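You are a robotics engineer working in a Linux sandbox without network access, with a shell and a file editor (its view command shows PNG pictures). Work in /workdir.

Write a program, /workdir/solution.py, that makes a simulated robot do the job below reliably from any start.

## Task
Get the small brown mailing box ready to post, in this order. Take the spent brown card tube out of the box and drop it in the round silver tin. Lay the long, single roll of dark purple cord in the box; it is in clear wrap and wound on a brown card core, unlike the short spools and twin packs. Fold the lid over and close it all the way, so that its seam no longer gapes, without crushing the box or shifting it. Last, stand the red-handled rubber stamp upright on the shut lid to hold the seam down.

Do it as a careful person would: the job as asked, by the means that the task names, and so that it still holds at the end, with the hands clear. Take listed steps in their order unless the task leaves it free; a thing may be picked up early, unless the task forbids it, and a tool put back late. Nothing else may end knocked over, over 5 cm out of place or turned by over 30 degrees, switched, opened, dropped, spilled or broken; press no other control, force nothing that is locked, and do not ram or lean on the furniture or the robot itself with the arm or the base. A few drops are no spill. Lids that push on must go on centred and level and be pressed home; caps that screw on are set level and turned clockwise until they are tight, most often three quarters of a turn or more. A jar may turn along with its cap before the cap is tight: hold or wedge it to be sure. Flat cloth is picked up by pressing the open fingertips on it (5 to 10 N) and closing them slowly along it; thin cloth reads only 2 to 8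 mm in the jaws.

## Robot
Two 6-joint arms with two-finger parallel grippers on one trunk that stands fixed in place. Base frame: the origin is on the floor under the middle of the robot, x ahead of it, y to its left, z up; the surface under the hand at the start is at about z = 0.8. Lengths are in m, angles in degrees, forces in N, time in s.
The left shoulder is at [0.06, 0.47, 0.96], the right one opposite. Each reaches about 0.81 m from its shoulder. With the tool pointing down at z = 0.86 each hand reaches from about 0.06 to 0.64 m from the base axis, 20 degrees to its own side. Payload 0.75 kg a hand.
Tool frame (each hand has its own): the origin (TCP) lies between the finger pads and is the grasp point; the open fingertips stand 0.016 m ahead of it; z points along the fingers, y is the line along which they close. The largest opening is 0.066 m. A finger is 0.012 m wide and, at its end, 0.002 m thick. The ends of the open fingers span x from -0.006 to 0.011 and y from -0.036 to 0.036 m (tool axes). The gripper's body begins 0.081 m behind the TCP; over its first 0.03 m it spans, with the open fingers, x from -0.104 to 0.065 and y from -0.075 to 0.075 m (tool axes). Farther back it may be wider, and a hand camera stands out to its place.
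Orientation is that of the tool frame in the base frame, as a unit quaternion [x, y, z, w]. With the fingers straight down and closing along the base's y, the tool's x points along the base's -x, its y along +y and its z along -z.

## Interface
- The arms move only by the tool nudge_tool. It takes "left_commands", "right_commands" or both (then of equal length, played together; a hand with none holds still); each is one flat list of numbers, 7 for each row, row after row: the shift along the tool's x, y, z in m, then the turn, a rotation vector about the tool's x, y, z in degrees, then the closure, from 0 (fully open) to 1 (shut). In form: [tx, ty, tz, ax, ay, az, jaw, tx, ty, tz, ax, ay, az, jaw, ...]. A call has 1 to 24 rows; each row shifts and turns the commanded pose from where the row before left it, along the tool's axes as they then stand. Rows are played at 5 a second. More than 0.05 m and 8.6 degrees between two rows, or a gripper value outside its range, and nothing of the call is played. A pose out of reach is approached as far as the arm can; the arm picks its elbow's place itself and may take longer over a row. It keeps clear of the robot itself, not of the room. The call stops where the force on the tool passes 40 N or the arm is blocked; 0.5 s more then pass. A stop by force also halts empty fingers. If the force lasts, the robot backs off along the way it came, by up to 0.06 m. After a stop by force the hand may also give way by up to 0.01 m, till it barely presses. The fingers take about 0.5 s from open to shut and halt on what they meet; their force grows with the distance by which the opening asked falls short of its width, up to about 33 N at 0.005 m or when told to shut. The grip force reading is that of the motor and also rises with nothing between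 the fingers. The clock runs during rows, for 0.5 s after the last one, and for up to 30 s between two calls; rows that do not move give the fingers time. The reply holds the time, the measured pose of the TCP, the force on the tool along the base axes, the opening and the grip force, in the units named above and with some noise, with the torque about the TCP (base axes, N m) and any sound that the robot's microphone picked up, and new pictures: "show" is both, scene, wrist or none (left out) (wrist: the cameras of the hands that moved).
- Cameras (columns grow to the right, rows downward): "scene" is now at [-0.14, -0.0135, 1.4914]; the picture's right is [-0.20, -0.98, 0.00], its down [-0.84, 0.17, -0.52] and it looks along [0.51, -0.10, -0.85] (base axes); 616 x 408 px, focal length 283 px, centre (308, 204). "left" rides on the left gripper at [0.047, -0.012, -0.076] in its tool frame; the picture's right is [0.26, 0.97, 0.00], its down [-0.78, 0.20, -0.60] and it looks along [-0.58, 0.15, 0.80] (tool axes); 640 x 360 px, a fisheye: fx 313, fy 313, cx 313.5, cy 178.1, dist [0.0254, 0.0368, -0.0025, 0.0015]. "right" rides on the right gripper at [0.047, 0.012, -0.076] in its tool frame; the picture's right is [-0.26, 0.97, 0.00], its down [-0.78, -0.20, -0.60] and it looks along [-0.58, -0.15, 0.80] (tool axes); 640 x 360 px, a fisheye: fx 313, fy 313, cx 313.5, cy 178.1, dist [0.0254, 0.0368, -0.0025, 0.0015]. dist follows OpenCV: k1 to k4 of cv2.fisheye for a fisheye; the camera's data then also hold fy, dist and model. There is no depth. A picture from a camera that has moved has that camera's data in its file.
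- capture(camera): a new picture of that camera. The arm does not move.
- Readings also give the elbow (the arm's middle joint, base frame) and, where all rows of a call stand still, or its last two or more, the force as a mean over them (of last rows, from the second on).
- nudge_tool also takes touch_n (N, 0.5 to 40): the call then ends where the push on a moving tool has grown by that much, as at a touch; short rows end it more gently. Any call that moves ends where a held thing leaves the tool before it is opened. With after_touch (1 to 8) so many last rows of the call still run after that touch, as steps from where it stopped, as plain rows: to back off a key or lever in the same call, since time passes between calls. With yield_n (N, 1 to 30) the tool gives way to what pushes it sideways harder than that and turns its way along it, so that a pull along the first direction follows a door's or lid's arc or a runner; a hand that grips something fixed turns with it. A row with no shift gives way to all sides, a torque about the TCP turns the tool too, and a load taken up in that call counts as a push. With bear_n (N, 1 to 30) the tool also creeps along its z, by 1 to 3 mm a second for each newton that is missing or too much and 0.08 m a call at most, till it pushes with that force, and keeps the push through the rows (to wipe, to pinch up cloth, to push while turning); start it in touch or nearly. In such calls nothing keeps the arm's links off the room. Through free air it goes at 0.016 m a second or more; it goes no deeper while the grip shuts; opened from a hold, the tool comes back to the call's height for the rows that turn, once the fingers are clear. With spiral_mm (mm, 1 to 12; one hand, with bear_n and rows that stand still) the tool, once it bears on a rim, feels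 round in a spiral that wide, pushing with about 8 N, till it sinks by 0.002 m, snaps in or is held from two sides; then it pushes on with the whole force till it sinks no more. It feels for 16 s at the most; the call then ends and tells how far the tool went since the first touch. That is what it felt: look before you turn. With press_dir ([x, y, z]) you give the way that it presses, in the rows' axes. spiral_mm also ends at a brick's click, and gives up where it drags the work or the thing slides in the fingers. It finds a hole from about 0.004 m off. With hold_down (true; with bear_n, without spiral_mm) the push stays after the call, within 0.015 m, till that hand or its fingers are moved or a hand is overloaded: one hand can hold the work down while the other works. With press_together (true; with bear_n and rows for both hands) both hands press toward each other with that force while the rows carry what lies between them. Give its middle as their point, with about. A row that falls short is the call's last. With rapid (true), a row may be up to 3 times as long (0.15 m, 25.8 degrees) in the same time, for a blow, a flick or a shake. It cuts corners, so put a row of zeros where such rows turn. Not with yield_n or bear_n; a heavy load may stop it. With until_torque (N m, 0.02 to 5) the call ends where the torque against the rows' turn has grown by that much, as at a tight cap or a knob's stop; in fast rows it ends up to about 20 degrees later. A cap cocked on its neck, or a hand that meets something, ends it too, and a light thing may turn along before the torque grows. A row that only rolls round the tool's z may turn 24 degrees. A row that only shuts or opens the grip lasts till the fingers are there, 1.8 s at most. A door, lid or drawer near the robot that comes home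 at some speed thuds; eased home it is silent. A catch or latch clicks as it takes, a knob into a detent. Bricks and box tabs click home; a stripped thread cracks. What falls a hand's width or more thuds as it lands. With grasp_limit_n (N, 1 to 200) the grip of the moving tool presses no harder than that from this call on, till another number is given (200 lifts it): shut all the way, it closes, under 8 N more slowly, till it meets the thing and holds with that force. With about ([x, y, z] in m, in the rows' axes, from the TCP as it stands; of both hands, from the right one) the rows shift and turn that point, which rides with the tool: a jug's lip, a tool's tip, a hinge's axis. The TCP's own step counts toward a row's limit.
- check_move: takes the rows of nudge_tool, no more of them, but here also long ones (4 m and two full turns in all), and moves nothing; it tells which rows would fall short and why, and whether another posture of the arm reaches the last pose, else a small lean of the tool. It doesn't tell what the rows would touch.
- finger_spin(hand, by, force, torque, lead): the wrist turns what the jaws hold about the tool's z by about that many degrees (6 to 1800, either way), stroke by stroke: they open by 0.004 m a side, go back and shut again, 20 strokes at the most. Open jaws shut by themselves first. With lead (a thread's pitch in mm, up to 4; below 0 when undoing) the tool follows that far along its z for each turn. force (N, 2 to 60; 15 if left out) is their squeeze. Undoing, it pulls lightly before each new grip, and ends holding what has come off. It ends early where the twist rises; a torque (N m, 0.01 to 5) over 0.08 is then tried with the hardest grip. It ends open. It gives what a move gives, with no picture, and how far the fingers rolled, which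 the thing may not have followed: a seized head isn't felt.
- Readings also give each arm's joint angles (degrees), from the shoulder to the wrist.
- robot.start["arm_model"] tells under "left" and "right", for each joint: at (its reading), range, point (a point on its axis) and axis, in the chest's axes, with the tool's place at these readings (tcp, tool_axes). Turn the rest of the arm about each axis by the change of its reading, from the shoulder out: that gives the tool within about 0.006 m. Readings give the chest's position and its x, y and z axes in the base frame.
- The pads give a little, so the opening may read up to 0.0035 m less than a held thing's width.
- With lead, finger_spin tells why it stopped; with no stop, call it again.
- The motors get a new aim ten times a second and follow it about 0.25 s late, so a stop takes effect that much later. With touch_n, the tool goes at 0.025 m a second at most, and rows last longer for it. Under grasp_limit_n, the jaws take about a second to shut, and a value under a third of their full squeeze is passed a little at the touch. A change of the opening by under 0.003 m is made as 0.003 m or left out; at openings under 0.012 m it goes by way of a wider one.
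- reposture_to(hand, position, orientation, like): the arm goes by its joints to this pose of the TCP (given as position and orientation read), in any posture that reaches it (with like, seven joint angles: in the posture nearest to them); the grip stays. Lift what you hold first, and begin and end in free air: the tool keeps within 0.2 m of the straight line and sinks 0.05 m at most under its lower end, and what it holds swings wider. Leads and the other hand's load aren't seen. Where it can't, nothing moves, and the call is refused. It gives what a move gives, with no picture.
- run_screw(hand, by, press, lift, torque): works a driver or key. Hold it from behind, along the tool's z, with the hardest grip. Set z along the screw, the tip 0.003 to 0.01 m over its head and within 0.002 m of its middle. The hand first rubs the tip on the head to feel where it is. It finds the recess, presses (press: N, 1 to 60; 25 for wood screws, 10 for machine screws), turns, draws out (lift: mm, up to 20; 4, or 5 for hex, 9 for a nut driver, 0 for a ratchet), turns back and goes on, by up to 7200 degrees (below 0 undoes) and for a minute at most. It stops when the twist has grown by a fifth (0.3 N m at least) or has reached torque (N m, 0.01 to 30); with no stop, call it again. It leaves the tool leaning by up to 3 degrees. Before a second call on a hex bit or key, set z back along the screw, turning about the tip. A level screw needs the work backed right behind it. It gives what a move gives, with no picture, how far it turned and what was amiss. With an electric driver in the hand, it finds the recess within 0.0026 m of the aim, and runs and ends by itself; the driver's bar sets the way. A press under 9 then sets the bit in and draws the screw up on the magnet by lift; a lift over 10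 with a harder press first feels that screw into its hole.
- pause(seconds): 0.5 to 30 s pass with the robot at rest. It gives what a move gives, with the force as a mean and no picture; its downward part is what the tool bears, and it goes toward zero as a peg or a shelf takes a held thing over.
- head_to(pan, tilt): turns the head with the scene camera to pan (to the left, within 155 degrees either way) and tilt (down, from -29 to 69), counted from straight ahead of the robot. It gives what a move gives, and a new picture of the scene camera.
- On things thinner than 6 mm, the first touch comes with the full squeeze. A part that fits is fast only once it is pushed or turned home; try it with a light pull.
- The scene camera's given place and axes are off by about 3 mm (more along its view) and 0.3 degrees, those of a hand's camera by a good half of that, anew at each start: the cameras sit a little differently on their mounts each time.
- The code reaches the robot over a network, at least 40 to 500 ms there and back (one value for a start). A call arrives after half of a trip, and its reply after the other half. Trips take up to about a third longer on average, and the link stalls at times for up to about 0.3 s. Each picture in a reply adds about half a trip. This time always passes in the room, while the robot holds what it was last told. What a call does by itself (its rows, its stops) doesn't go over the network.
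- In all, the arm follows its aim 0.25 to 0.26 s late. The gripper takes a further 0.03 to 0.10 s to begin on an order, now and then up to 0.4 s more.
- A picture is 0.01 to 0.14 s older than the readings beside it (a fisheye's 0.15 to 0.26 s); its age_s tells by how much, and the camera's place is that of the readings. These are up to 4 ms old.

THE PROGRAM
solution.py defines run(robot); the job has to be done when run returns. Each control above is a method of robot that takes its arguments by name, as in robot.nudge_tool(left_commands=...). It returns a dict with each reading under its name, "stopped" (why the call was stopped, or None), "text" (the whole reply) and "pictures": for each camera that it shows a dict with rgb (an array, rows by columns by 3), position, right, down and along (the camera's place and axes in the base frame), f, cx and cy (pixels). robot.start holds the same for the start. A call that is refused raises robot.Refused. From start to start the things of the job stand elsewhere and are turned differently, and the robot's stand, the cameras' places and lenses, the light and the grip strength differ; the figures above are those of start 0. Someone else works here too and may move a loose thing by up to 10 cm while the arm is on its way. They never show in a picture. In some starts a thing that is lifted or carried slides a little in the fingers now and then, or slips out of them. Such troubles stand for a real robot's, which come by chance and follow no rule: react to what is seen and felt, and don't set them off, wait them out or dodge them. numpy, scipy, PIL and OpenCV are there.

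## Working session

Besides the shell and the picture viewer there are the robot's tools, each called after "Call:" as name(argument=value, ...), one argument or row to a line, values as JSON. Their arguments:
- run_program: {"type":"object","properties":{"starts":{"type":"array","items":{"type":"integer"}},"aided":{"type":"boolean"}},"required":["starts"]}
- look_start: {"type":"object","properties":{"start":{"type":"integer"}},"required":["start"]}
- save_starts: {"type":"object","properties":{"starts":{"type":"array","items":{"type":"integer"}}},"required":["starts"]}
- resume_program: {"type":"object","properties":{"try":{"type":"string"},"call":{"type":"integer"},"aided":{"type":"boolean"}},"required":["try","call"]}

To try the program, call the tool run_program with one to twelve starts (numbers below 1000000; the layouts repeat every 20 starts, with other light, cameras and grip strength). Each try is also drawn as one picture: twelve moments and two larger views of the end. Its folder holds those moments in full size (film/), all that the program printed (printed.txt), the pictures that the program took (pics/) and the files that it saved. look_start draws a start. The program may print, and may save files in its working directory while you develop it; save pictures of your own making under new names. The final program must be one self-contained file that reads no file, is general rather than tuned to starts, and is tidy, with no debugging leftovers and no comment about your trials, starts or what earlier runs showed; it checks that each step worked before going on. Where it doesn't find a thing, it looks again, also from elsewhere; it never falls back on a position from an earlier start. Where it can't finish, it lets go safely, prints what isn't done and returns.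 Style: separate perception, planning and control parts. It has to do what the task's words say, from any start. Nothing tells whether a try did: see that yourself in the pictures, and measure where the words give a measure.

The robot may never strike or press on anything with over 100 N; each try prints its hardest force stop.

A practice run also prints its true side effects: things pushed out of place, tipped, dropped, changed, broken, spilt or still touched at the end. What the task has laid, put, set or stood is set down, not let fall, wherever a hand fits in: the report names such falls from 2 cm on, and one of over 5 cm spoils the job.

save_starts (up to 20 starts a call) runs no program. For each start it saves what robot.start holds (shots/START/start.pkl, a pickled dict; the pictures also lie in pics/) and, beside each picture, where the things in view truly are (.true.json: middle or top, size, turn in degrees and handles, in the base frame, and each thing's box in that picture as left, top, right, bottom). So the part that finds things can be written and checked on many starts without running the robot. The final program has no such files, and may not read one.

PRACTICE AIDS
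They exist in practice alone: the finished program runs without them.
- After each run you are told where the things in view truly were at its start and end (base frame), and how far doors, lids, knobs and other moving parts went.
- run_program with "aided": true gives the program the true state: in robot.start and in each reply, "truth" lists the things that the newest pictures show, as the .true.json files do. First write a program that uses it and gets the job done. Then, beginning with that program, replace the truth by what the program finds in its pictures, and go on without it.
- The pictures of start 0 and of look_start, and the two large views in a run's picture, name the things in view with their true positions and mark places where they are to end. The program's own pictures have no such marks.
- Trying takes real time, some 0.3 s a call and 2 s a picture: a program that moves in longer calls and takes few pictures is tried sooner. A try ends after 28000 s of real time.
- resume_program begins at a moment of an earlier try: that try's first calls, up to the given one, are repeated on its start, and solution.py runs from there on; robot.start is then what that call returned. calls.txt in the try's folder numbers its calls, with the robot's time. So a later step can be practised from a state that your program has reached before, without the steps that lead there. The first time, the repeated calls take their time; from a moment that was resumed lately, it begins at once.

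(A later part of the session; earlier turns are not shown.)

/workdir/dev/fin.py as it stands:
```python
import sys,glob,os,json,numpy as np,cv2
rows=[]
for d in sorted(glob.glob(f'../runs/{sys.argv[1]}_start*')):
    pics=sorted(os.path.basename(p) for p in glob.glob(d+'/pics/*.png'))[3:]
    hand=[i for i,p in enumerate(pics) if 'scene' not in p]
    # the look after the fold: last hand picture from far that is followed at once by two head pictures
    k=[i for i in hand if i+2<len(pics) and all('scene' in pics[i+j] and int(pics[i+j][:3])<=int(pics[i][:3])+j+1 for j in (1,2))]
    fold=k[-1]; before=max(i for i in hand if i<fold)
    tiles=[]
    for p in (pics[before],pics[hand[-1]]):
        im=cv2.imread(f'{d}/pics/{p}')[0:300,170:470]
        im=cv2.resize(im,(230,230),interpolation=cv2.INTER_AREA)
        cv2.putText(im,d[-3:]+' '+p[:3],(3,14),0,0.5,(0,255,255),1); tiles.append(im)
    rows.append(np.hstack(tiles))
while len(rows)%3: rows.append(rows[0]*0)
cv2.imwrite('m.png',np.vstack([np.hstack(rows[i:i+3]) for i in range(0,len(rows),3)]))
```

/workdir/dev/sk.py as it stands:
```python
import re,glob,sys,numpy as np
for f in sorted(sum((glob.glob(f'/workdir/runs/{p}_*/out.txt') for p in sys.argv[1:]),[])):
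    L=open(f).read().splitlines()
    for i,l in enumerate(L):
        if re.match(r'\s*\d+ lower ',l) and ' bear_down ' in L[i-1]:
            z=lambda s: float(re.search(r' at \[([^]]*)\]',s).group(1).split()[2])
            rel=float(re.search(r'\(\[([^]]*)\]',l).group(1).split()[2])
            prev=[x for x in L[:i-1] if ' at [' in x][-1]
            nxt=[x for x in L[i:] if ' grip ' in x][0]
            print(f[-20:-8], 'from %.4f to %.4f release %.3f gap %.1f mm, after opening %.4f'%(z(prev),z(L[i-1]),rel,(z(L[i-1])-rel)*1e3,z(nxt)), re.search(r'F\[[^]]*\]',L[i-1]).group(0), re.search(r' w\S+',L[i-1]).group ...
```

Call:
run_program(
  starts=[360,361,362,363,364,365,366,367,368,369,370,371],
)

```text
start 360: the program ran to its end; ended at 240 s after 95 calls; force stops 0; side effects: none; picture: runs/078_start360/film.png
truly, at the start (base frame, m): spent card core middle [0.39, 0.0, 0.825], turned -90.0 degrees; scrap tin top [0.449, -0.274, 0.804], turned -103.0 degrees; wrapped purple cone middle [0.444, 0.176, 0.815], turned -90.0 degrees; mailing box top [0.39, 0.0, 0.804], turned 90.0 degrees; mailing box lid middle [0.318, 0.0, 0.901], turned to 110.0 degrees (shut 0.0, open 115.0); rubber stamp middle [0.276, -0.201, 0.839], turned -111.0 degrees; mailing box top top [0.314, 0.0, 0.905], turned 90.0 degrees; kraft mailing box middle [0.39, 0.0, 0.821], turned 90.0 degrees; scrap tin middle [0.449, -0.274, 0.825], turned -103.0 degrees; prussian blue cord spool middle [0.603, 0.118, 0.922], turned -90.0 degrees; iceland blue cord spool middle [0.603, 0.148, 0.922], turned -90.0 degrees; whale-fall blue cord spool middle [0.603, 0.089, 0.922], turned -90.0 degrees; jade blue cord spool middle [0.603, 0.059, 0.922], turned -90.0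 degrees; bench scale tare button middle [0.544, -0.255, 0.819], slid to -0.0 (shut 0.0, open 0.002); wave blue cord spool middle [0.632, 0.118, 0.956], turned -90.0 degrees; sea blue cord spool middle [0.632, 0.147, 0.956], turned -90.0 degrees
truly, at the end (base frame, m): spent card core middle [0.441, -0.276, 0.825], turned -178.0 degrees; scrap tin top [0.448, -0.274, 0.804], turned -102.0 degrees; wrapped purple cone middle [0.387, 0.001, 0.818], turned -178.0 degrees; mailing box top [0.392, 0.001, 0.804], turned 90.0 degrees; mailing box lid middle [0.401, 0.001, 0.842], turned to -0.0 degrees (shut 0.0, open 115.0); rubber stamp middle [0.408, 0.002, 0.883], turned -95.0 degrees; mailing box top top [0.407, 0.001, 0.844], turned 90.0 degrees; sponge middle [0.32, -0.6, 0.816]; scrap tin middle [0.448, -0.274, 0.825], turned -102.0 degrees; spray bottle trigger middle [0.388, -0.807, 1.025], turned to -0.0 degrees (shut 0.0, open 20.0); empty bobbin middle [0.525, 0.59, 0.822], turned 70.0 degrees; wrapped ivory spool middle [0.554, 0.443, 0.814], turned 46.0 degrees; wrapped coral spool middle [0.538, 0.336, 0.814], turned 72.0 degrees; wrapped lilac spool middle [0.527, 0.291, 0.814], turned 174.0 degrees; red cord sample sachet middle [0.55, -0.565, 0.801], turned -86.0 degrees; blue cord cone middle [0.605, 0.5, 0.862], turned -90.0 degrees
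truly, parts that move: mailing box lid turns from 0 (shut) to 115 (open) degrees: 110 at the start, -0 to 110.2 on the way, -0 at the end; bench scale tare button slides from 0 (shut) to 2 (open) mm: -0 at the start, -0 to -0 on the way, -0 at the end; spray bottle trigger turns from 0 (shut) to 20 (open) degrees: -0 at the start, -0 to -0 on the way, -0 at the end
The box is ready to post.

start 361: the program ran to its end; ended at 248 s after 94 calls; force stops 0; side effects: none; picture: runs/078_start361/film.png
truly, at the start (base frame, m): spent card core middle [0.39, 0.0, 0.825], turned -90.0 degrees; scrap tin top [0.327, -0.153, 0.804], turned 58.0 degrees; wrapped purple cone middle [0.444, 0.176, 0.815], turned -90.0 degrees; mailing box top [0.39, 0.0, 0.804], turned 90.0 degrees; mailing box lid middle [0.318, 0.0, 0.901], turned to 110.0 degrees (shut 0.0, open 115.0); rubber stamp middle [0.267, -0.297, 0.839], turned 113.0 degrees; mailing box top top [0.314, 0.0, 0.905], turned 90.0 degrees; scrap tin middle [0.327, -0.153, 0.825], turned 58.0 degrees; kraft mailing box middle [0.39, 0.0, 0.821], turned 90.0 degrees; bench scale tare button middle [0.544, -0.255, 0.819], slid to -0.0 (shut 0.0, open 0.002); iceland blue cord spool middle [0.603, 0.148, 0.922], turned -90.0 degrees; prussian blue cord spool middle [0.603, 0.118, 0.922], turned -90.0 degrees; whale-fall blue cord spool middle [0.603, 0.089, 0.922], turned -90.0 degrees; jade blue cord spool middle [0.603, 0.059, 0.922], turned -90.0 degrees; sea blue cord spool middle [0.632, 0.147, 0.956], turned -90.0 degrees; wave blue cord spool middle [0.632, 0.118, 0.956], turned -90.0 degrees
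truly, at the end (base frame, m): spent card core middle [0.323, -0.159, 0.825], turned -165.0 degrees; scrap tin top [0.327, -0.153, 0.804], turned 58.0 degrees; wrapped purple cone middle [0.389, -0.001, 0.822], turned -178.0 degrees; mailing box top [0.391, 0.002, 0.804], turned 90.0 degrees; mailing box lid middle [0.4, 0.002, 0.842], turned to -0.0 degrees (shut 0.0, open 115.0); rubber stamp middle [0.413, 0.008, 0.883], turned 128.0 degrees; mailing box top top [0.406, 0.002, 0.844], turned 90.0 degrees; sponge middle [0.32, -0.6, 0.816]; scrap tin middle [0.327, -0.153, 0.825], turned 58.0 degrees; spray bottle trigger middle [0.388, -0.807, 1.025], turned to -0.0 degrees (shut 0.0, open 20.0); empty bobbin middle [0.525, 0.59, 0.822], turned 70.0 degrees; wrapped ivory spool middle [0.554, 0.444, 0.814], turned 46.0 degrees; wrapped coral spool middle [0.538, 0.336, 0.814], turned 72.0 degrees; wrapped lilac spool middle [0.527, 0.292, 0.814], turned 174.0 degrees; red cord sample sachet middle [0.55, -0.565, 0.801], turned -86.0 degrees; blue cord cone middle [0.605, 0.5, 0.862], turned -90.0 degrees
truly, parts that move: mailing box lid turns from 0 (shut) to 115 (open) degrees: 110 at the start, -0 to 110.1 on the way, -0 at the end; bench scale tare button slides from 0 (shut) to 2 (open) mm: -0 at the start, -0 to -0 on the way, -0 at the end; spray bottle trigger turns from 0 (shut) to 20 (open) degrees: -0 at the start, -0 to -0 on the way, -0 at the end
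The box is ready to post.

start 362: the program ran to its end; ended at 393 s after 167 calls; force stops 0; side effects: none; picture: runs/078_start362/film.png
truly, at the start (base frame, m): spent card core middle [0.39, 0.0, 0.825], turned -90.0 degrees; scrap tin top [0.303, -0.207, 0.804], turned -32.0 degrees; wrapped purple cone middle [0.444, 0.176, 0.815], turned -90.0 degrees; mailing box top [0.39, 0.0, 0.804], turned 90.0 degrees; mailing box lid middle [0.318, 0.0, 0.901], turned to 110.0 degrees (shut 0.0, open 115.0); rubber stamp middle [0.41, -0.277, 0.839], turned -136.0 degrees; mailing box top top [0.314, 0.0, 0.905], turned 90.0 degrees; scrap tin middle [0.303, -0.207, 0.825], turned -32.0 degrees; kraft mailing box middle [0.39, 0.0, 0.821], turned 90.0 degrees; bench scale tare button middle [0.544, -0.255, 0.819], slid to -0.0 (shut 0.0, open 0.002); whale-fall blue cord spool middle [0.603, 0.089, 0.922], turned -90.0 degrees; jade blue cord spool middle [0.603, 0.059, 0.922], turned -90.0 degrees; prussian blue cord spool middle [0.603, 0.118, 0.922], turned -90.0 degrees; iceland blue cord spool middle [0.603, 0.148, 0.922], turned -90.0 degrees; navy twin pack middle [0.562, -0.06, 0.814], turned -93.0 degrees; kraft sample tray middle [0.62, 0.08, 0.944], turned -90.0 degrees
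truly, at the end (base frame, m): spent card core middle [0.299, -0.212, 0.825], turned -167.0 degrees; scrap tin top [0.303, -0.207, 0.804], turned -32.0 degrees; mailing box lid middle [0.398, -0.002, 0.842], turned to -0.0 degrees (shut 0.0, open 115.0); rubber stamp middle [0.405, -0.001, 0.883], turned -106.0 degrees; mailing box top top [0.404, -0.002, 0.844], turned 90.0 degrees; sponge middle [0.32, -0.6, 0.816]; scrap tin middle [0.303, -0.207, 0.825], turned -32.0 degrees; spray bottle trigger middle [0.388, -0.807, 1.025], turned to -0.0 degrees (shut 0.0, open 20.0); empty bobbin middle [0.525, 0.59, 0.822], turned 70.0 degrees; wrapped ivory spool middle [0.554, 0.444, 0.814], turned 46.0 degrees; wrapped coral spool middle [0.538, 0.336, 0.814], turned 72.0 degrees; wrapped lilac spool middle [0.527, 0.292, 0.814], turned 174.0 degrees; red cord sample sachet middle [0.55, -0.565, 0.801], turned -86.0 degrees; blue cord cone middle [0.605, 0.5, 0.862], turned -90.0 degrees; blossom twin pack middle [0.585, 0.389, 0.814], turned -52.0 degrees; green cord sample sachet middle [0.54, -0.645, 0.801], turned -96.0 degrees
truly, parts that move: mailing box lid turns from 0 (shut) to 115 (open) degrees: 110 at the start, -0 to 111.4 on the way, -0 at the end; bench scale tare button slides from 0 (shut) to 2 (open) mm: -0 at the start, -0 to -0 on the way, -0 at the end; spray bottle trigger turns from 0 (shut) to 20 (open) degrees: -0 at the start, -0 to -0 on the way, -0 at the end
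! 44 stopped in row 4 (left hand): the held thing left the tool; the commanded pose is now the measured one []
! 136 None ['heard: thud']
The box is ready to post.

start 363: the program ran to its end; ended at 248 s after 99 calls; force stops 0; side effects: none; picture: runs/078_start363/film.png
truly, at the start (base frame, m): spent card core middle [0.39, 0.0, 0.825], turned -90.0 degrees; scrap tin top [0.453, -0.295, 0.804], turned -91.0 degrees; wrapped purple cone middle [0.444, 0.176, 0.815], turned -90.0 degrees; mailing box top [0.39, 0.0, 0.804], turned 90.0 degrees; mailing box lid middle [0.318, 0.0, 0.901], turned to 110.0 degrees (shut 0.0, open 115.0); rubber stamp middle [0.333, -0.304, 0.839], turned 86.0 degrees; mailing box top top [0.314, 0.0, 0.905], turned 90.0 degrees; kraft mailing box middle [0.39, 0.0, 0.821], turned 90.0 degrees; scrap tin middle [0.453, -0.295, 0.825], turned -91.0 degrees; jade blue cord spool middle [0.603, 0.059, 0.922], turned -90.0 degrees; whale-fall blue cord spool middle [0.603, 0.089, 0.922], turned -90.0 degrees; bench scale tare button middle [0.544, -0.255, 0.819], slid to -0.0 (shut 0.0, open 0.002); prussian blue cord spool middle [0.603, 0.118, 0.922], turned -90.0 degrees; iceland blue cord spool middle [0.603, 0.148, 0.922], turned -90.0 degrees; navy twin pack middle [0.562, -0.06, 0.814], turned -93.0 degrees; kraft sample tray middle [0.62, 0.08, 0.944], turned -90.0 degrees
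truly, at the end (base frame, m): spent card core middle [0.452, -0.294, 0.825], turned 179.0 degrees; scrap tin top [0.453, -0.295, 0.804], turned -91.0 degrees; wrapped purple cone middle [0.389, -0.001, 0.818], turned -179.0 degrees; mailing box top [0.392, 0.001, 0.804], turned 90.0 degrees; mailing box lid middle [0.401, 0.001, 0.842], turned to -0.0 degrees (shut 0.0, open 115.0); rubber stamp middle [0.414, 0.004, 0.883], turned 116.0 degrees; mailing box top top [0.407, 0.001, 0.844], turned 90.0 degrees; sponge middle [0.32, -0.6, 0.816]; scrap tin middle [0.453, -0.295, 0.825], turned -91.0 degrees; spray bottle trigger middle [0.388, -0.807, 1.025], turned to -0.0 degrees (shut 0.0, open 20.0); wrapped ivory spool middle [0.554, 0.443, 0.814], turned 46.0 degrees; wrapped coral spool middle [0.538, 0.336, 0.814], turned 72.0 degrees; wrapped lilac spool middle [0.527, 0.291, 0.814], turned 174.0 degrees; red cord sample sachet middle [0.55, -0.565, 0.801], turned -86.0 degrees; blue cord cone middle [0.605, 0.5, 0.862], turned -90.0 degrees; blossom twin pack middle [0.585, 0.389, 0.814], turned -52.0 degrees
truly, parts that move: mailing box lid turns from 0 (shut) to 115 (open) degrees: 110 at the start, -0 to 110.2 on the way, -0 at the end; bench scale tare button slides from 0 (shut) to 2 (open) mm: -0 at the start, -0 to -0 on the way, -0 at the end; spray bottle trigger turns from 0 (shut) to 20 (open) degrees: -0 at the start, -0 to -0 on the way, -0 at the end; printer power switch turns from -12 (shut) to 12 (open) degrees: -12 at the start, -12 to -12 on the way, -12 at the end
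The box is ready to post.

start 364: the program ran to its end; ended at 268 s after 95 calls; force stops 0; side effects: none; picture: runs/078_start364/film.png
truly, at the start (base frame, m): spent card core middle [0.39, 0.0, 0.825], turned -90.0 degrees; scrap tin top [0.445, -0.243, 0.804], turned 166.0 degrees; wrapped purple cone middle [0.444, 0.176, 0.815], turned -90.0 degrees; mailing box top [0.39, 0.0, 0.804], turned 90.0 degrees; mailing box lid middle [0.318, 0.0, 0.901], turned to 110.0 degrees (shut 0.0, open 115.0); rubber stamp middle [0.368, -0.342, 0.839], turned -89.0 degrees; mailing box top top [0.314, 0.0, 0.905], turned 90.0 degrees; kraft mailing box middle [0.39, 0.0, 0.821], turned 90.0 degrees; scrap tin middle [0.445, -0.243, 0.825], turned 166.0 degrees; bench scale tare button middle [0.544, -0.255, 0.819], slid to -0.0 (shut 0.0, open 0.002); jade blue cord spool middle [0.603, 0.059, 0.922], turned -90.0 degrees; whale-fall blue cord spool middle [0.603, 0.089, 0.922], turned -90.0 degrees; prussian blue cord spool middle [0.603, 0.118, 0.922], turned -90.0 degrees; navy twin pack middle [0.562, -0.06, 0.814], turned -93.0 degrees; iceland blue cord spool middle [0.603, 0.148, 0.922], turned -90.0 degrees; kraft sample tray middle [0.62, 0.08, 0.944], turned -90.0 degrees
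truly, at the end (base frame, m): spent card core middle [0.44, -0.243, 0.825], turned 180.0 degrees; scrap tin top [0.445, -0.242, 0.804], turned 167.0 degrees; mailing box top [0.391, 0.0, 0.804], turned 90.0 degrees; mailing box lid middle [0.4, 0.0, 0.842], turned to -0.0 degrees (shut 0.0, open 115.0); rubber stamp middle [0.409, 0.002, 0.883], turned -43.0 degrees; mailing box top top [0.406, 0.0, 0.844], turned 90.0 degrees; sponge middle [0.32, -0.6, 0.816]; scrap tin middle [0.445, -0.242, 0.825], turned 167.0 degrees; spray bottle trigger middle [0.388, -0.807, 1.025], turned to -0.0 degrees (shut 0.0, open 20.0); wrapped ivory spool middle [0.554, 0.444, 0.814], turned 46.0 degrees; wrapped coral spool middle [0.538, 0.336, 0.814], turned 72.0 degrees; wrapped lilac spool middle [0.527, 0.292, 0.814], turned 174.0 degrees; red cord sample sachet middle [0.55, -0.565, 0.801], turned -86.0 degrees; blue cord cone middle [0.605, 0.5, 0.862], turned -90.0 degrees; blossom twin pack middle [0.585, 0.389, 0.814], turned -52.0 degrees; green cord sample sachet middle [0.54, -0.645, 0.801], turned -96.0 degrees
truly, parts that move: mailing box lid turns from 0 (shut) to 115 (open) degrees: 110 at the start, -0 to 110.1 on the way, -0 at the end; bench scale tare button slides from 0 (shut) to 2 (open) mm: -0 at the start, -0 to -0 on the way, -0 at the end; spray bottle trigger turns from 0 (shut) to 20 (open) degrees: -0 at the start, -0 to -0 on the way, -0 at the end; printer power switch turns from -12 (shut) to 12 (open) degrees: -12 at the start, -12 to -12 on the way, -12 at the end
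The box is ready to post.

start 365: the program ran to its end; ended at 256 s after 103 calls; force stops 0; side effects: none; picture: runs/078_start365/film.png
truly, at the start (base frame, m): spent card core middle [0.39, 0.1, 0.825], turned -90.0 degrees; scrap tin top [0.412, -0.088, 0.804], turned -139.0 degrees; wrapped purple cone middle [0.444, 0.276, 0.815], turned -90.0 degrees; mailing box top [0.39, 0.1, 0.804], turned 90.0 degrees; mailing box lid middle [0.318, 0.1, 0.901], turned to 110.0 degrees (shut 0.0, open 115.0); rubber stamp middle [0.3, -0.183, 0.839], turned 72.0 degrees; mailing box top top [0.314, 0.1, 0.905], turned 90.0 degrees; kraft mailing box middle [0.39, 0.1, 0.821], turned 90.0 degrees; scrap tin middle [0.412, -0.088, 0.825], turned -139.0 degrees; prussian blue cord spool middle [0.603, 0.218, 0.922], turned -90.0 degrees; whale-fall blue cord spool middle [0.603, 0.189, 0.922], turned -90.0 degrees; iceland blue cord spool middle [0.603, 0.248, 0.922], turned -90.0 degrees; jade blue cord spool middle [0.603, 0.159, 0.922], turned -90.0 degrees; wave blue cord spool middle [0.632, 0.218, 0.956], turned -90.0 degrees; sea blue cord spool middle [0.632, 0.247, 0.956], turned -90.0 degrees; moonlight blue cord spool middle [0.632, 0.188, 0.956], turned -90.0 degrees
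truly, at the end (base frame, m): spent card core middle [0.414, -0.09, 0.825], turned -47.0 degrees; scrap tin top [0.412, -0.088, 0.804], turned -139.0 degrees; mailing box top [0.391, 0.096, 0.804], turned 90.0 degrees; mailing box lid middle [0.401, 0.096, 0.842], turned to -0.0 degrees (shut 0.0, open 115.0); rubber stamp middle [0.412, 0.091, 0.883], turned 72.0 degrees; mailing box top top [0.406, 0.096, 0.844], turned 90.0 degrees; sponge middle [0.32, -0.5, 0.816]; spray bottle trigger middle [0.388, -0.707, 1.025], turned to -0.0 degrees (shut 0.0, open 20.0); spray bottle middle [0.42, -0.725, 0.935], turned -30.0 degrees; wrapped lilac spool middle [0.527, 0.391, 0.814], turned 174.0 degrees; wrapped coral spool middle [0.538, 0.436, 0.814], turned 72.0 degrees; red cord sample sachet middle [0.55, -0.465, 0.801], turned -86.0 degrees; green cord sample sachet middle [0.54, -0.545, 0.801], turned -96.0 degrees; wrapped ivory spool middle [0.554, 0.543, 0.814], turned 46.0 degrees; empty bobbin middle [0.535, 0.645, 0.822], turned 110.0 degrees; blossom twin pack middle [0.585, 0.489, 0.814], turned -52.0 degrees
truly, parts that move: mailing box lid turns from 0 (shut) to 115 (open) degrees: 110 at the start, -0 to 110.1 on the way, -0 at the end; bench scale tare button slides from 0 (shut) to 2 (open) mm: -0 at the start, -0 to -0 on the way, -0 at the end; spray bottle trigger turns from 0 (shut) to 20 (open) degrees: -0 at the start, -0 to -0 on the way, -0 at the end
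The box is ready to post.

start 366: the program ran to its end; ended at 236 s after 94 calls; force stops 0; side effects: none; picture: runs/078_start366/film.png
truly, at the start (base frame, m): spent card core middle [0.39, 0.0, 0.825], turned -90.0 degrees; scrap tin top [0.44, -0.137, 0.804], turned 20.0 degrees; wrapped purple cone middle [0.444, 0.176, 0.815], turned -90.0 degrees; mailing box top [0.39, 0.0, 0.804], turned 90.0 degrees; mailing box lid middle [0.318, 0.0, 0.901], turned to 110.0 degrees (shut 0.0, open 115.0); rubber stamp middle [0.296, -0.259, 0.839], turned -105.0 degrees; mailing box top top [0.314, 0.0, 0.905], turned 90.0 degrees; scrap tin middle [0.44, -0.137, 0.825], turned 20.0 degrees; kraft mailing box middle [0.39, 0.0, 0.821], turned 90.0 degrees; bench scale tare button middle [0.544, -0.255, 0.819], slid to -0.0 (shut 0.0, open 0.002); prussian blue cord spool middle [0.603, 0.118, 0.922], turned -90.0 degrees; whale-fall blue cord spool middle [0.603, 0.089, 0.922], turned -90.0 degrees; iceland blue cord spool middle [0.603, 0.148, 0.922], turned -90.0 degrees; navy twin pack middle [0.562, -0.06, 0.814], turned -93.0 degrees; jade blue cord spool middle [0.603, 0.059, 0.922], turned -90.0 degrees; wave blue cord spool middle [0.632, 0.118, 0.956], turned -90.0 degrees
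truly, at the end (base frame, m): spent card core middle [0.436, -0.14, 0.825], turned -164.0 degrees; scrap tin top [0.44, -0.137, 0.804], turned 20.0 degrees; mailing box top [0.392, 0.0, 0.804], turned 90.0 degrees; mailing box lid middle [0.401, 0.0, 0.842], turned to -0.0 degrees (shut 0.0, open 115.0); rubber stamp middle [0.411, 0.002, 0.883], turned -91.0 degrees; mailing box top top [0.407, -0.001, 0.844], turned 90.0 degrees; sponge middle [0.32, -0.6, 0.816]; spray bottle trigger middle [0.388, -0.807, 1.025], turned to -0.0 degrees (shut 0.0, open 20.0); wrapped ivory spool middle [0.554, 0.443, 0.814], turned 46.0 degrees; wrapped coral spool middle [0.538, 0.336, 0.814], turned 72.0 degrees; red cord sample sachet middle [0.55, -0.565, 0.801], turned -86.0 degrees; wrapped lilac spool middle [0.527, 0.291, 0.814], turned 174.0 degrees; blue cord cone middle [0.605, 0.5, 0.862], turned -90.0 degrees; green cord sample sachet middle [0.54, -0.645, 0.801], turned -96.0 degrees; blossom twin pack middle [0.585, 0.389, 0.814], turned -52.0 degrees; scrap tin middle [0.44, -0.137, 0.825], turned 20.0 degrees
truly, parts that move: mailing box lid turns from 0 (shut) to 115 (open) degrees: 110 at the start, -0 to 110.2 on the way, -0 at the end; bench scale tare button slides from 0 (shut) to 2 (open) mm: -0 at the start, -0 to -0 on the way, -0 at the end; spray bottle trigger turns from 0 (shut) to 20 (open) degrees: -0 at the start, -0 to -0 on the way, -0 at the end
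The box is ready to post.

start 367: the program ran to its end; ended at 256 s after 92 calls; force stops 0; side effects: none; picture: runs/078_start367/film.png
truly, at the start (base frame, m): scrap tin top [0.407, -0.234, 0.804], turned 25.0 degrees; wrapped purple cone middle [0.444, 0.176, 0.815], turned -90.0 degrees; mailing box lid middle [0.318, 0.0, 0.901], turned to 110.0 degrees (shut 0.0, open 115.0); rubber stamp middle [0.313, -0.305, 0.839], turned 134.0 degrees; mailing box top top [0.314, 0.0, 0.905], turned 90.0 degrees; kraft mailing box middle [0.39, 0.0, 0.821], turned 90.0 degrees; scrap tin middle [0.407, -0.234, 0.825], turned 25.0 degrees; whale-fall blue cord spool middle [0.603, 0.089, 0.922], turned -90.0 degrees; prussian blue cord spool middle [0.603, 0.118, 0.922], turned -90.0 degrees; jade blue cord spool middle [0.603, 0.059, 0.922], turned -90.0 degrees; iceland blue cord spool middle [0.603, 0.148, 0.922], turned -90.0 degrees; moonlight blue cord spool middle [0.632, 0.088, 0.956], turned -90.0 degrees; wave blue cord spool middle [0.632, 0.118, 0.956], turned -90.0 degrees; kraft sample tray middle [0.62, 0.08, 0.944], turned -90.0 degrees; sea blue cord spool middle [0.632, 0.147, 0.956], turned -90.0 degrees; wrapped dusky rose spool middle [0.549, 0.158, 0.815], turned -17.0 degrees
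truly, at the end (base frame, m): spent card core middle [0.406, -0.236, 0.825], turned 179.0 degrees; scrap tin top [0.407, -0.234, 0.804], turned 25.0 degrees; wrapped purple cone middle [0.385, -0.003, 0.818], turned -178.0 degrees; mailing box top [0.391, 0.001, 0.804], turned 90.0 degrees; mailing box lid middle [0.4, 0.001, 0.842], turned to -0.0 degrees (shut 0.0, open 115.0); rubber stamp middle [0.412, 0.006, 0.883], turned 164.0 degrees; mailing box top top [0.406, 0.001, 0.844], turned 90.0 degrees; sponge middle [0.32, -0.6, 0.816]; scrap tin middle [0.407, -0.234, 0.825], turned 25.0 degrees; wrapped ivory spool middle [0.554, 0.444, 0.814], turned 46.0 degrees; wrapped coral spool middle [0.538, 0.336, 0.814], turned 72.0 degrees; wrapped lilac spool middle [0.527, 0.292, 0.814], turned 174.0 degrees; red cord sample sachet middle [0.55, -0.565, 0.801], turned -86.0 degrees; blue cord cone middle [0.605, 0.5, 0.862], turned -90.0 degrees; blossom twin pack middle [0.585, 0.389, 0.814], turned -52.0 degrees; green cord sample sachet middle [0.54, -0.645, 0.801], turned -96.0 degrees
truly, parts that move: mailing box lid turns from 0 (shut) to 115 (open) degrees: 110 at the start, -0 to 110.2 on the way, -0 at the end; bench scale tare button slides from 0 (shut) to 2 (open) mm: -0 at the start, -0 to -0 on the way, -0 at the end; spray bottle trigger turns from 0 (shut) to 20 (open) degrees: -0 at the start, -0 to -0 on the way, -0 at the end
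The box is ready to post.

start 368: the program ran to its end; ended at 259 s after 97 calls; force stops 0; side effects: none; picture: runs/078_start368/film.png
truly, at the start (base frame, m): spent card core middle [0.39, 0.1, 0.825], turned -90.0 degrees; scrap tin top [0.444, -0.169, 0.804], turned 177.0 degrees; wrapped purple cone middle [0.444, 0.276, 0.815], turned -90.0 degrees; mailing box top [0.39, 0.1, 0.804], turned 90.0 degrees; mailing box lid middle [0.318, 0.1, 0.901], turned to 110.0 degrees (shut 0.0, open 115.0); rubber stamp middle [0.266, -0.222, 0.839], turned 49.0 degrees; mailing box top top [0.314, 0.1, 0.905], turned 90.0 degrees; kraft mailing box middle [0.39, 0.1, 0.821], turned 90.0 degrees; scrap tin middle [0.444, -0.169, 0.825], turned 177.0 degrees; whale-fall blue cord spool middle [0.603, 0.189, 0.922], turned -90.0 degrees; jade blue cord spool middle [0.603, 0.159, 0.922], turned -90.0 degrees; prussian blue cord spool middle [0.603, 0.218, 0.922], turned -90.0 degrees; iceland blue cord spool middle [0.603, 0.248, 0.922], turned -90.0 degrees; kraft sample tray middle [0.62, 0.18, 0.944], turned -90.0 degrees; moonlight blue cord spool middle [0.632, 0.188, 0.956], turned -90.0 degrees; wave blue cord spool middle [0.632, 0.218, 0.956], turned -90.0 degrees
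truly, at the end (base frame, m): spent card core middle [0.45, -0.163, 0.815], turned 120.0 degrees; scrap tin top [0.444, -0.169, 0.804], turned 177.0 degrees; mailing box top [0.393, 0.098, 0.804], turned 90.0 degrees; mailing box lid middle [0.402, 0.098, 0.842], turned to -0.0 degrees (shut 0.0, open 115.0); rubber stamp middle [0.407, 0.095, 0.883], turned 169.0 degrees; mailing box top top [0.408, 0.098, 0.844], turned 90.0 degrees; sponge middle [0.32, -0.5, 0.816]; spray bottle trigger middle [0.388, -0.707, 1.025], turned to -0.0 degrees (shut 0.0, open 20.0); spray bottle middle [0.42, -0.725, 0.935], turned -30.0 degrees; wrapped lilac spool middle [0.527, 0.391, 0.814], turned 174.0 degrees; wrapped coral spool middle [0.538, 0.436, 0.814], turned 72.0 degrees; red cord sample sachet middle [0.55, -0.465, 0.801], turned -86.0 degrees; green cord sample sachet middle [0.54, -0.545, 0.801], turned -96.0 degrees; wrapped ivory spool middle [0.554, 0.543, 0.814], turned 46.0 degrees; empty bobbin middle [0.535, 0.645, 0.822], turned 110.0 degrees; blossom twin pack middle [0.585, 0.489, 0.814], turned -52.0 degrees
truly, parts that move: mailing box lid turns from 0 (shut) to 115 (open) degrees: 110 at the start, -0 to 110.5 on the way, -0 at the end; bench scale tare button slides from 0 (shut) to 2 (open) mm: -0 at the start, -0 to -0 on the way, -0 at the end; spray bottle trigger turns from 0 (shut) to 20 (open) degrees: -0 at the start, -0 to -0 on the way, -0 at the end
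! 68 None ['heard: thud']
The box is ready to post.

start 369: the program ran to its end; ended at 364 s after 132 calls; force stops 0; side effects: none; picture: runs/078_start369/film.png
truly, at the start (base frame, m): spent card core middle [0.39, 0.1, 0.825], turned -90.0 degrees; scrap tin top [0.448, -0.101, 0.804], turned 16.0 degrees; wrapped purple cone middle [0.444, 0.276, 0.815], turned -90.0 degrees; mailing box top [0.39, 0.1, 0.804], turned 90.0 degrees; mailing box lid middle [0.318, 0.1, 0.901], turned to 110.0 degrees (shut 0.0, open 115.0); rubber stamp middle [0.288, -0.133, 0.839], turned 130.0 degrees; mailing box top top [0.314, 0.1, 0.905], turned 90.0 degrees; iceland blue cord spool middle [0.603, 0.248, 0.922], turned -90.0 degrees; prussian blue cord spool middle [0.603, 0.218, 0.922], turned -90.0 degrees; sea blue cord spool middle [0.632, 0.247, 0.956], turned -90.0 degrees; whale-fall blue cord spool middle [0.603, 0.189, 0.922], turned -90.0 degrees; wave blue cord spool middle [0.632, 0.218, 0.956], turned -90.0 degrees; moonlight blue cord spool middle [0.632, 0.188, 0.956], turned -90.0 degrees; jade blue cord spool middle [0.603, 0.159, 0.922], turned -90.0 degrees; kraft sample tray middle [0.62, 0.18, 0.944], turned -90.0 degrees; wrapped dusky rose spool middle [0.55, 0.258, 0.815], turned -17.0 degrees
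truly, at the end (base frame, m): spent card core middle [0.449, -0.108, 0.825], turned -3.0 degrees; scrap tin top [0.444, -0.104, 0.804], turned 18.0 degrees; mailing box top [0.392, 0.098, 0.804], turned 90.0 degrees; mailing box lid middle [0.401, 0.098, 0.842], turned to -0.0 degrees (shut 0.0, open 115.0); rubber stamp middle [0.413, 0.095, 0.883], turned 160.0 degrees; mailing box top top [0.407, 0.098, 0.844], turned 90.0 degrees; sponge middle [0.32, -0.5, 0.816]; spray bottle trigger middle [0.388, -0.707, 1.025], turned to -0.0 degrees (shut 0.0, open 20.0); spray bottle middle [0.42, -0.725, 0.935], turned -30.0 degrees; wrapped lilac spool middle [0.527, 0.391, 0.814], turned 174.0 degrees; red cord sample sachet middle [0.55, -0.465, 0.801], turned -86.0 degrees; green cord sample sachet middle [0.54, -0.545, 0.801], turned -96.0 degrees; wrapped coral spool middle [0.538, 0.436, 0.814], turned 72.0 degrees; wrapped ivory spool middle [0.554, 0.543, 0.814], turned 46.0 degrees; yellow cord sample sachet middle [0.55, -0.625, 0.801], turned -81.0 degrees; blossom twin pack middle [0.585, 0.489, 0.814], turned -52.0 degrees
truly, parts that move: mailing box lid turns from 0 (shut) to 115 (open) degrees: 110 at the start, -0 to 110.1 on the way, -0 at the end; bench scale tare button slides from 0 (shut) to 2 (open) mm: -0 at the start, -0 to -0 on the way, -0 at the end; spray bottle trigger turns from 0 (shut) to 20 (open) degrees: -0 at the start, -0 to -0 on the way, -0 at the end
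The box is ready to post.

start 370: the program ran to its end; ended at 266 s after 97 calls; force stops 0; side effects: none; picture: runs/078_start370/film.png
truly, at the start (base frame, m): spent card core middle [0.39, 0.1, 0.825], turned -90.0 degrees; scrap tin top [0.442, -0.182, 0.804], turned 84.0 degrees; wrapped purple cone middle [0.444, 0.276, 0.815], turned -90.0 degrees; mailing box top [0.39, 0.1, 0.804], turned 90.0 degrees; mailing box lid middle [0.318, 0.1, 0.901], turned to 110.0 degrees (shut 0.0, open 115.0); rubber stamp middle [0.381, -0.069, 0.839], turned 18.0 degrees; mailing box top top [0.314, 0.1, 0.905], turned 90.0 degrees; scrap tin middle [0.442, -0.182, 0.825], turned 84.0 degrees; kraft mailing box middle [0.39, 0.1, 0.821], turned 90.0 degrees; iceland blue cord spool middle [0.603, 0.248, 0.922], turned -90.0 degrees; prussian blue cord spool middle [0.603, 0.218, 0.922], turned -90.0 degrees; whale-fall blue cord spool middle [0.603, 0.189, 0.922], turned -90.0 degrees; sea blue cord spool middle [0.632, 0.247, 0.956], turned -90.0 degrees; wave blue cord spool middle [0.632, 0.218, 0.956], turned -90.0 degrees; moonlight blue cord spool middle [0.632, 0.188, 0.956], turned -90.0 degrees; jade blue cord spool middle [0.603, 0.159, 0.922], turned -90.0 degrees
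truly, at the end (base frame, m): spent card core middle [0.433, -0.185, 0.825], turned -153.0 degrees; mailing box top [0.389, 0.1, 0.804], turned 90.0 degrees; mailing box lid middle [0.398, 0.1, 0.842], turned to -0.0 degrees (shut 0.0, open 115.0); rubber stamp middle [0.405, 0.099, 0.883], turned 32.0 degrees; mailing box top top [0.404, 0.101, 0.844], turned 90.0 degrees; sponge middle [0.32, -0.5, 0.816]; spray bottle trigger middle [0.388, -0.707, 1.025], turned to -0.0 degrees (shut 0.0, open 20.0); spray bottle middle [0.42, -0.725, 0.935], turned -30.0 degrees; wrapped lilac spool middle [0.527, 0.391, 0.814], turned 174.0 degrees; wrapped coral spool middle [0.538, 0.436, 0.814], turned 72.0 degrees; red cord sample sachet middle [0.55, -0.465, 0.801], turned -86.0 degrees; green cord sample sachet middle [0.54, -0.545, 0.801], turned -96.0 degrees; scrap tin middle [0.442, -0.182, 0.825], turned 84.0 degrees; wrapped ivory spool middle [0.554, 0.543, 0.814], turned 46.0 degrees; yellow cord sample sachet middle [0.55, -0.625, 0.801], turned -81.0 degrees; empty bobbin middle [0.535, 0.645, 0.822], turned 110.0 degrees
truly, parts that move: mailing box lid turns from 0 (shut) to 115 (open) degrees: 110 at the start, -0 to 110.3 on the way, -0 at the end; bench scale tare button slides from 0 (shut) to 2 (open) mm: -0 at the start, -0 to -0 on the way, -0 at the end; spray bottle trigger turns from 0 (shut) to 20 (open) degrees: -0 at the start, -0 to -0 on the way, -0 at the end; printer power switch turns from -12 (shut) to 12 (open) degrees: -12 at the start, -12 to -12 on the way, -12 at the end
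The box is ready to post.

start 371: the program ran to its end; ended at 255 s after 95 calls; force stops 0; side effects: none; picture: runs/078_start371/film.png
truly, at the start (base frame, m): spent card core middle [0.39, 0.0, 0.825], turned -90.0 degrees; scrap tin top [0.374, -0.141, 0.804], turned 151.0 degrees; wrapped purple cone middle [0.444, 0.176, 0.815], turned -90.0 degrees; mailing box top [0.39, 0.0, 0.804], turned 90.0 degrees; mailing box lid middle [0.318, 0.0, 0.901], turned to 110.0 degrees (shut 0.0, open 115.0); rubber stamp middle [0.259, -0.251, 0.839], turned -40.0 degrees; mailing box top top [0.314, 0.0, 0.905], turned 90.0 degrees; scrap tin middle [0.374, -0.141, 0.825], turned 151.0 degrees; kraft mailing box middle [0.39, 0.0, 0.821], turned 90.0 degrees; bench scale tare button middle [0.544, -0.255, 0.819], slid to -0.0 (shut 0.0, open 0.002); navy twin pack middle [0.562, -0.06, 0.814], turned -93.0 degrees; whale-fall blue cord spool middle [0.603, 0.089, 0.922], turned -90.0 degrees; jade blue cord spool middle [0.603, 0.059, 0.922], turned -90.0 degrees; prussian blue cord spool middle [0.603, 0.118, 0.922], turned -90.0 degrees; iceland blue cord spool middle [0.603, 0.148, 0.922], turned -90.0 degrees; kraft sample tray middle [0.62, 0.08, 0.944], turned -90.0 degrees
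truly, at the end (base frame, m): spent card core middle [0.368, -0.146, 0.825], turned -167.0 degrees; scrap tin top [0.374, -0.141, 0.804], turned 151.0 degrees; wrapped purple cone middle [0.386, 0.0, 0.818], turned -180.0 degrees; mailing box top [0.396, 0.002, 0.804], turned 90.0 degrees; mailing box lid middle [0.405, 0.002, 0.842], turned to -0.0 degrees (shut 0.0, open 115.0); rubber stamp middle [0.412, 0.005, 0.883], turned -25.0 degrees; mailing box top top [0.411, 0.002, 0.844], turned 90.0 degrees; sponge middle [0.32, -0.6, 0.816]; wrapped ivory spool middle [0.554, 0.444, 0.814], turned 46.0 degrees; wrapped coral spool middle [0.538, 0.336, 0.814], turned 72.0 degrees; wrapped lilac spool middle [0.527, 0.292, 0.814], turned 174.0 degrees; scrap tin middle [0.374, -0.141, 0.825], turned 151.0 degrees; red cord sample sachet middle [0.55, -0.565, 0.801], turned -86.0 degrees; blue cord cone middle [0.605, 0.5, 0.862], turned -90.0 degrees; blossom twin pack middle [0.585, 0.389, 0.814], turned -52.0 degrees; bench scale tare button middle [0.544, -0.255, 0.819], slid to -0.0 (shut 0.0, open 0.002)
truly, parts that move: mailing box lid turns from 0 (shut) to 115 (open) degrees: 110 at the start, -0 to 112.3 on the way, -0 at the end; bench scale tare button slides from 0 (shut) to 2 (open) mm: -0 at the start, -0 to -0 on the way, -0 at the end; spray bottle trigger turns from 0 (shut) to 20 (open) degrees: -0 at the start, -0 to -0 on the way, -0 at the end
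The box is ready to post.
```

```bash
cd /workdir; ls; ls runs | tail -15; cat dev/mk.sh; python3 dev/sk.py 078 2>&1 | tail -30
```

```text
__pycache__
dev
pics
runs
shots
solution.py
src
src_017
src_033
src_040
src_046
src_055
src_069
src_070
src_078
start0
075_start354
076_start354
077_start354
078_start360
078_start361
078_start362
078_start363
078_start364
078_start365
078_start366
078_start367
078_start368
078_start369
078_start370
078_start371
#!/bin/bash
# mk.sh [extras] -> traced solution.py ; mk.sh final -> clean
cd /workdir
if [ "$1" = final ]; then cat src/*.py > solution.py; else cat src/*.py dev/trace.py "$@" dev/rec.py > solution.py; fi
python3 -m py_compile solution.py && wc -l solution.py
078_start360 from 0.9047 to 0.9047 release 0.905 gap -0.3 mm, after opening 0.9009 F[1. 0. 8.]  w0.023
078_start361 from 0.9036 to 0.9036 release 0.903 gap 0.6 mm, after opening 0.9037 F[4. 4. 8.]  w0.023
078_start362 from 0.9218 to 0.9037 release 0.908 gap -4.3 mm, after opening 0.9036 F[ 4.  7. 10.]  w0.023
078_start363 from 0.9082 to 0.9079 release 0.907 gap 0.9 mm, after opening 0.9080 F[ 8. 11. 13.]  w0.025
078_start364 from 0.9033 to 0.9026 release 0.904 gap -1.4 mm, after opening 0.8975 F[ 0. -0.  8.]  w0.023
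078_start365 from 0.9098 to 0.9097 release 0.906 gap 3.7 mm, after opening 0.9103 F[ 3. -1.  8.]  w0.023
078_start366 from 0.9052 to 0.9051 release 0.903 gap 2.1 mm, after opening 0.9052 F[2. 5. 6.]  w0.023
078_start367 from 0.9057 to 0.9052 release 0.904 gap 1.2 mm, after opening 0.9050 F[3. 4. 8.]  w0.024
078_start368 from 0.9114 to 0.9113 release 0.906 gap 5.3 mm, after opening 0.9081 F[-1.  1.  7.]  w0.024
078_start369 from 0.9066 to 0.9059 release 0.906 gap -0.1 mm, after opening 0.9034 F[ 3. -3.  7.]  w0.024
078_start370 from 0.9056 to 0.9049 release 0.904 gap 0.9 mm, after opening 0.9022 F[0. 0. 5.]  w0.024
078_start371 from 0.9070 to 0.9068 release 0.903 gap 3.8 mm, after opening 0.9020 F[2. 2. 7.]  w0.023
```

```bash
cd /workdir/dev; python3 fin.py 078; ls -la m.png; diff -r ../src ../src_078 && echo same
```

```text
-rw-r--r-- 1 agent agent 2050783 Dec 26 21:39 m.png
same
```

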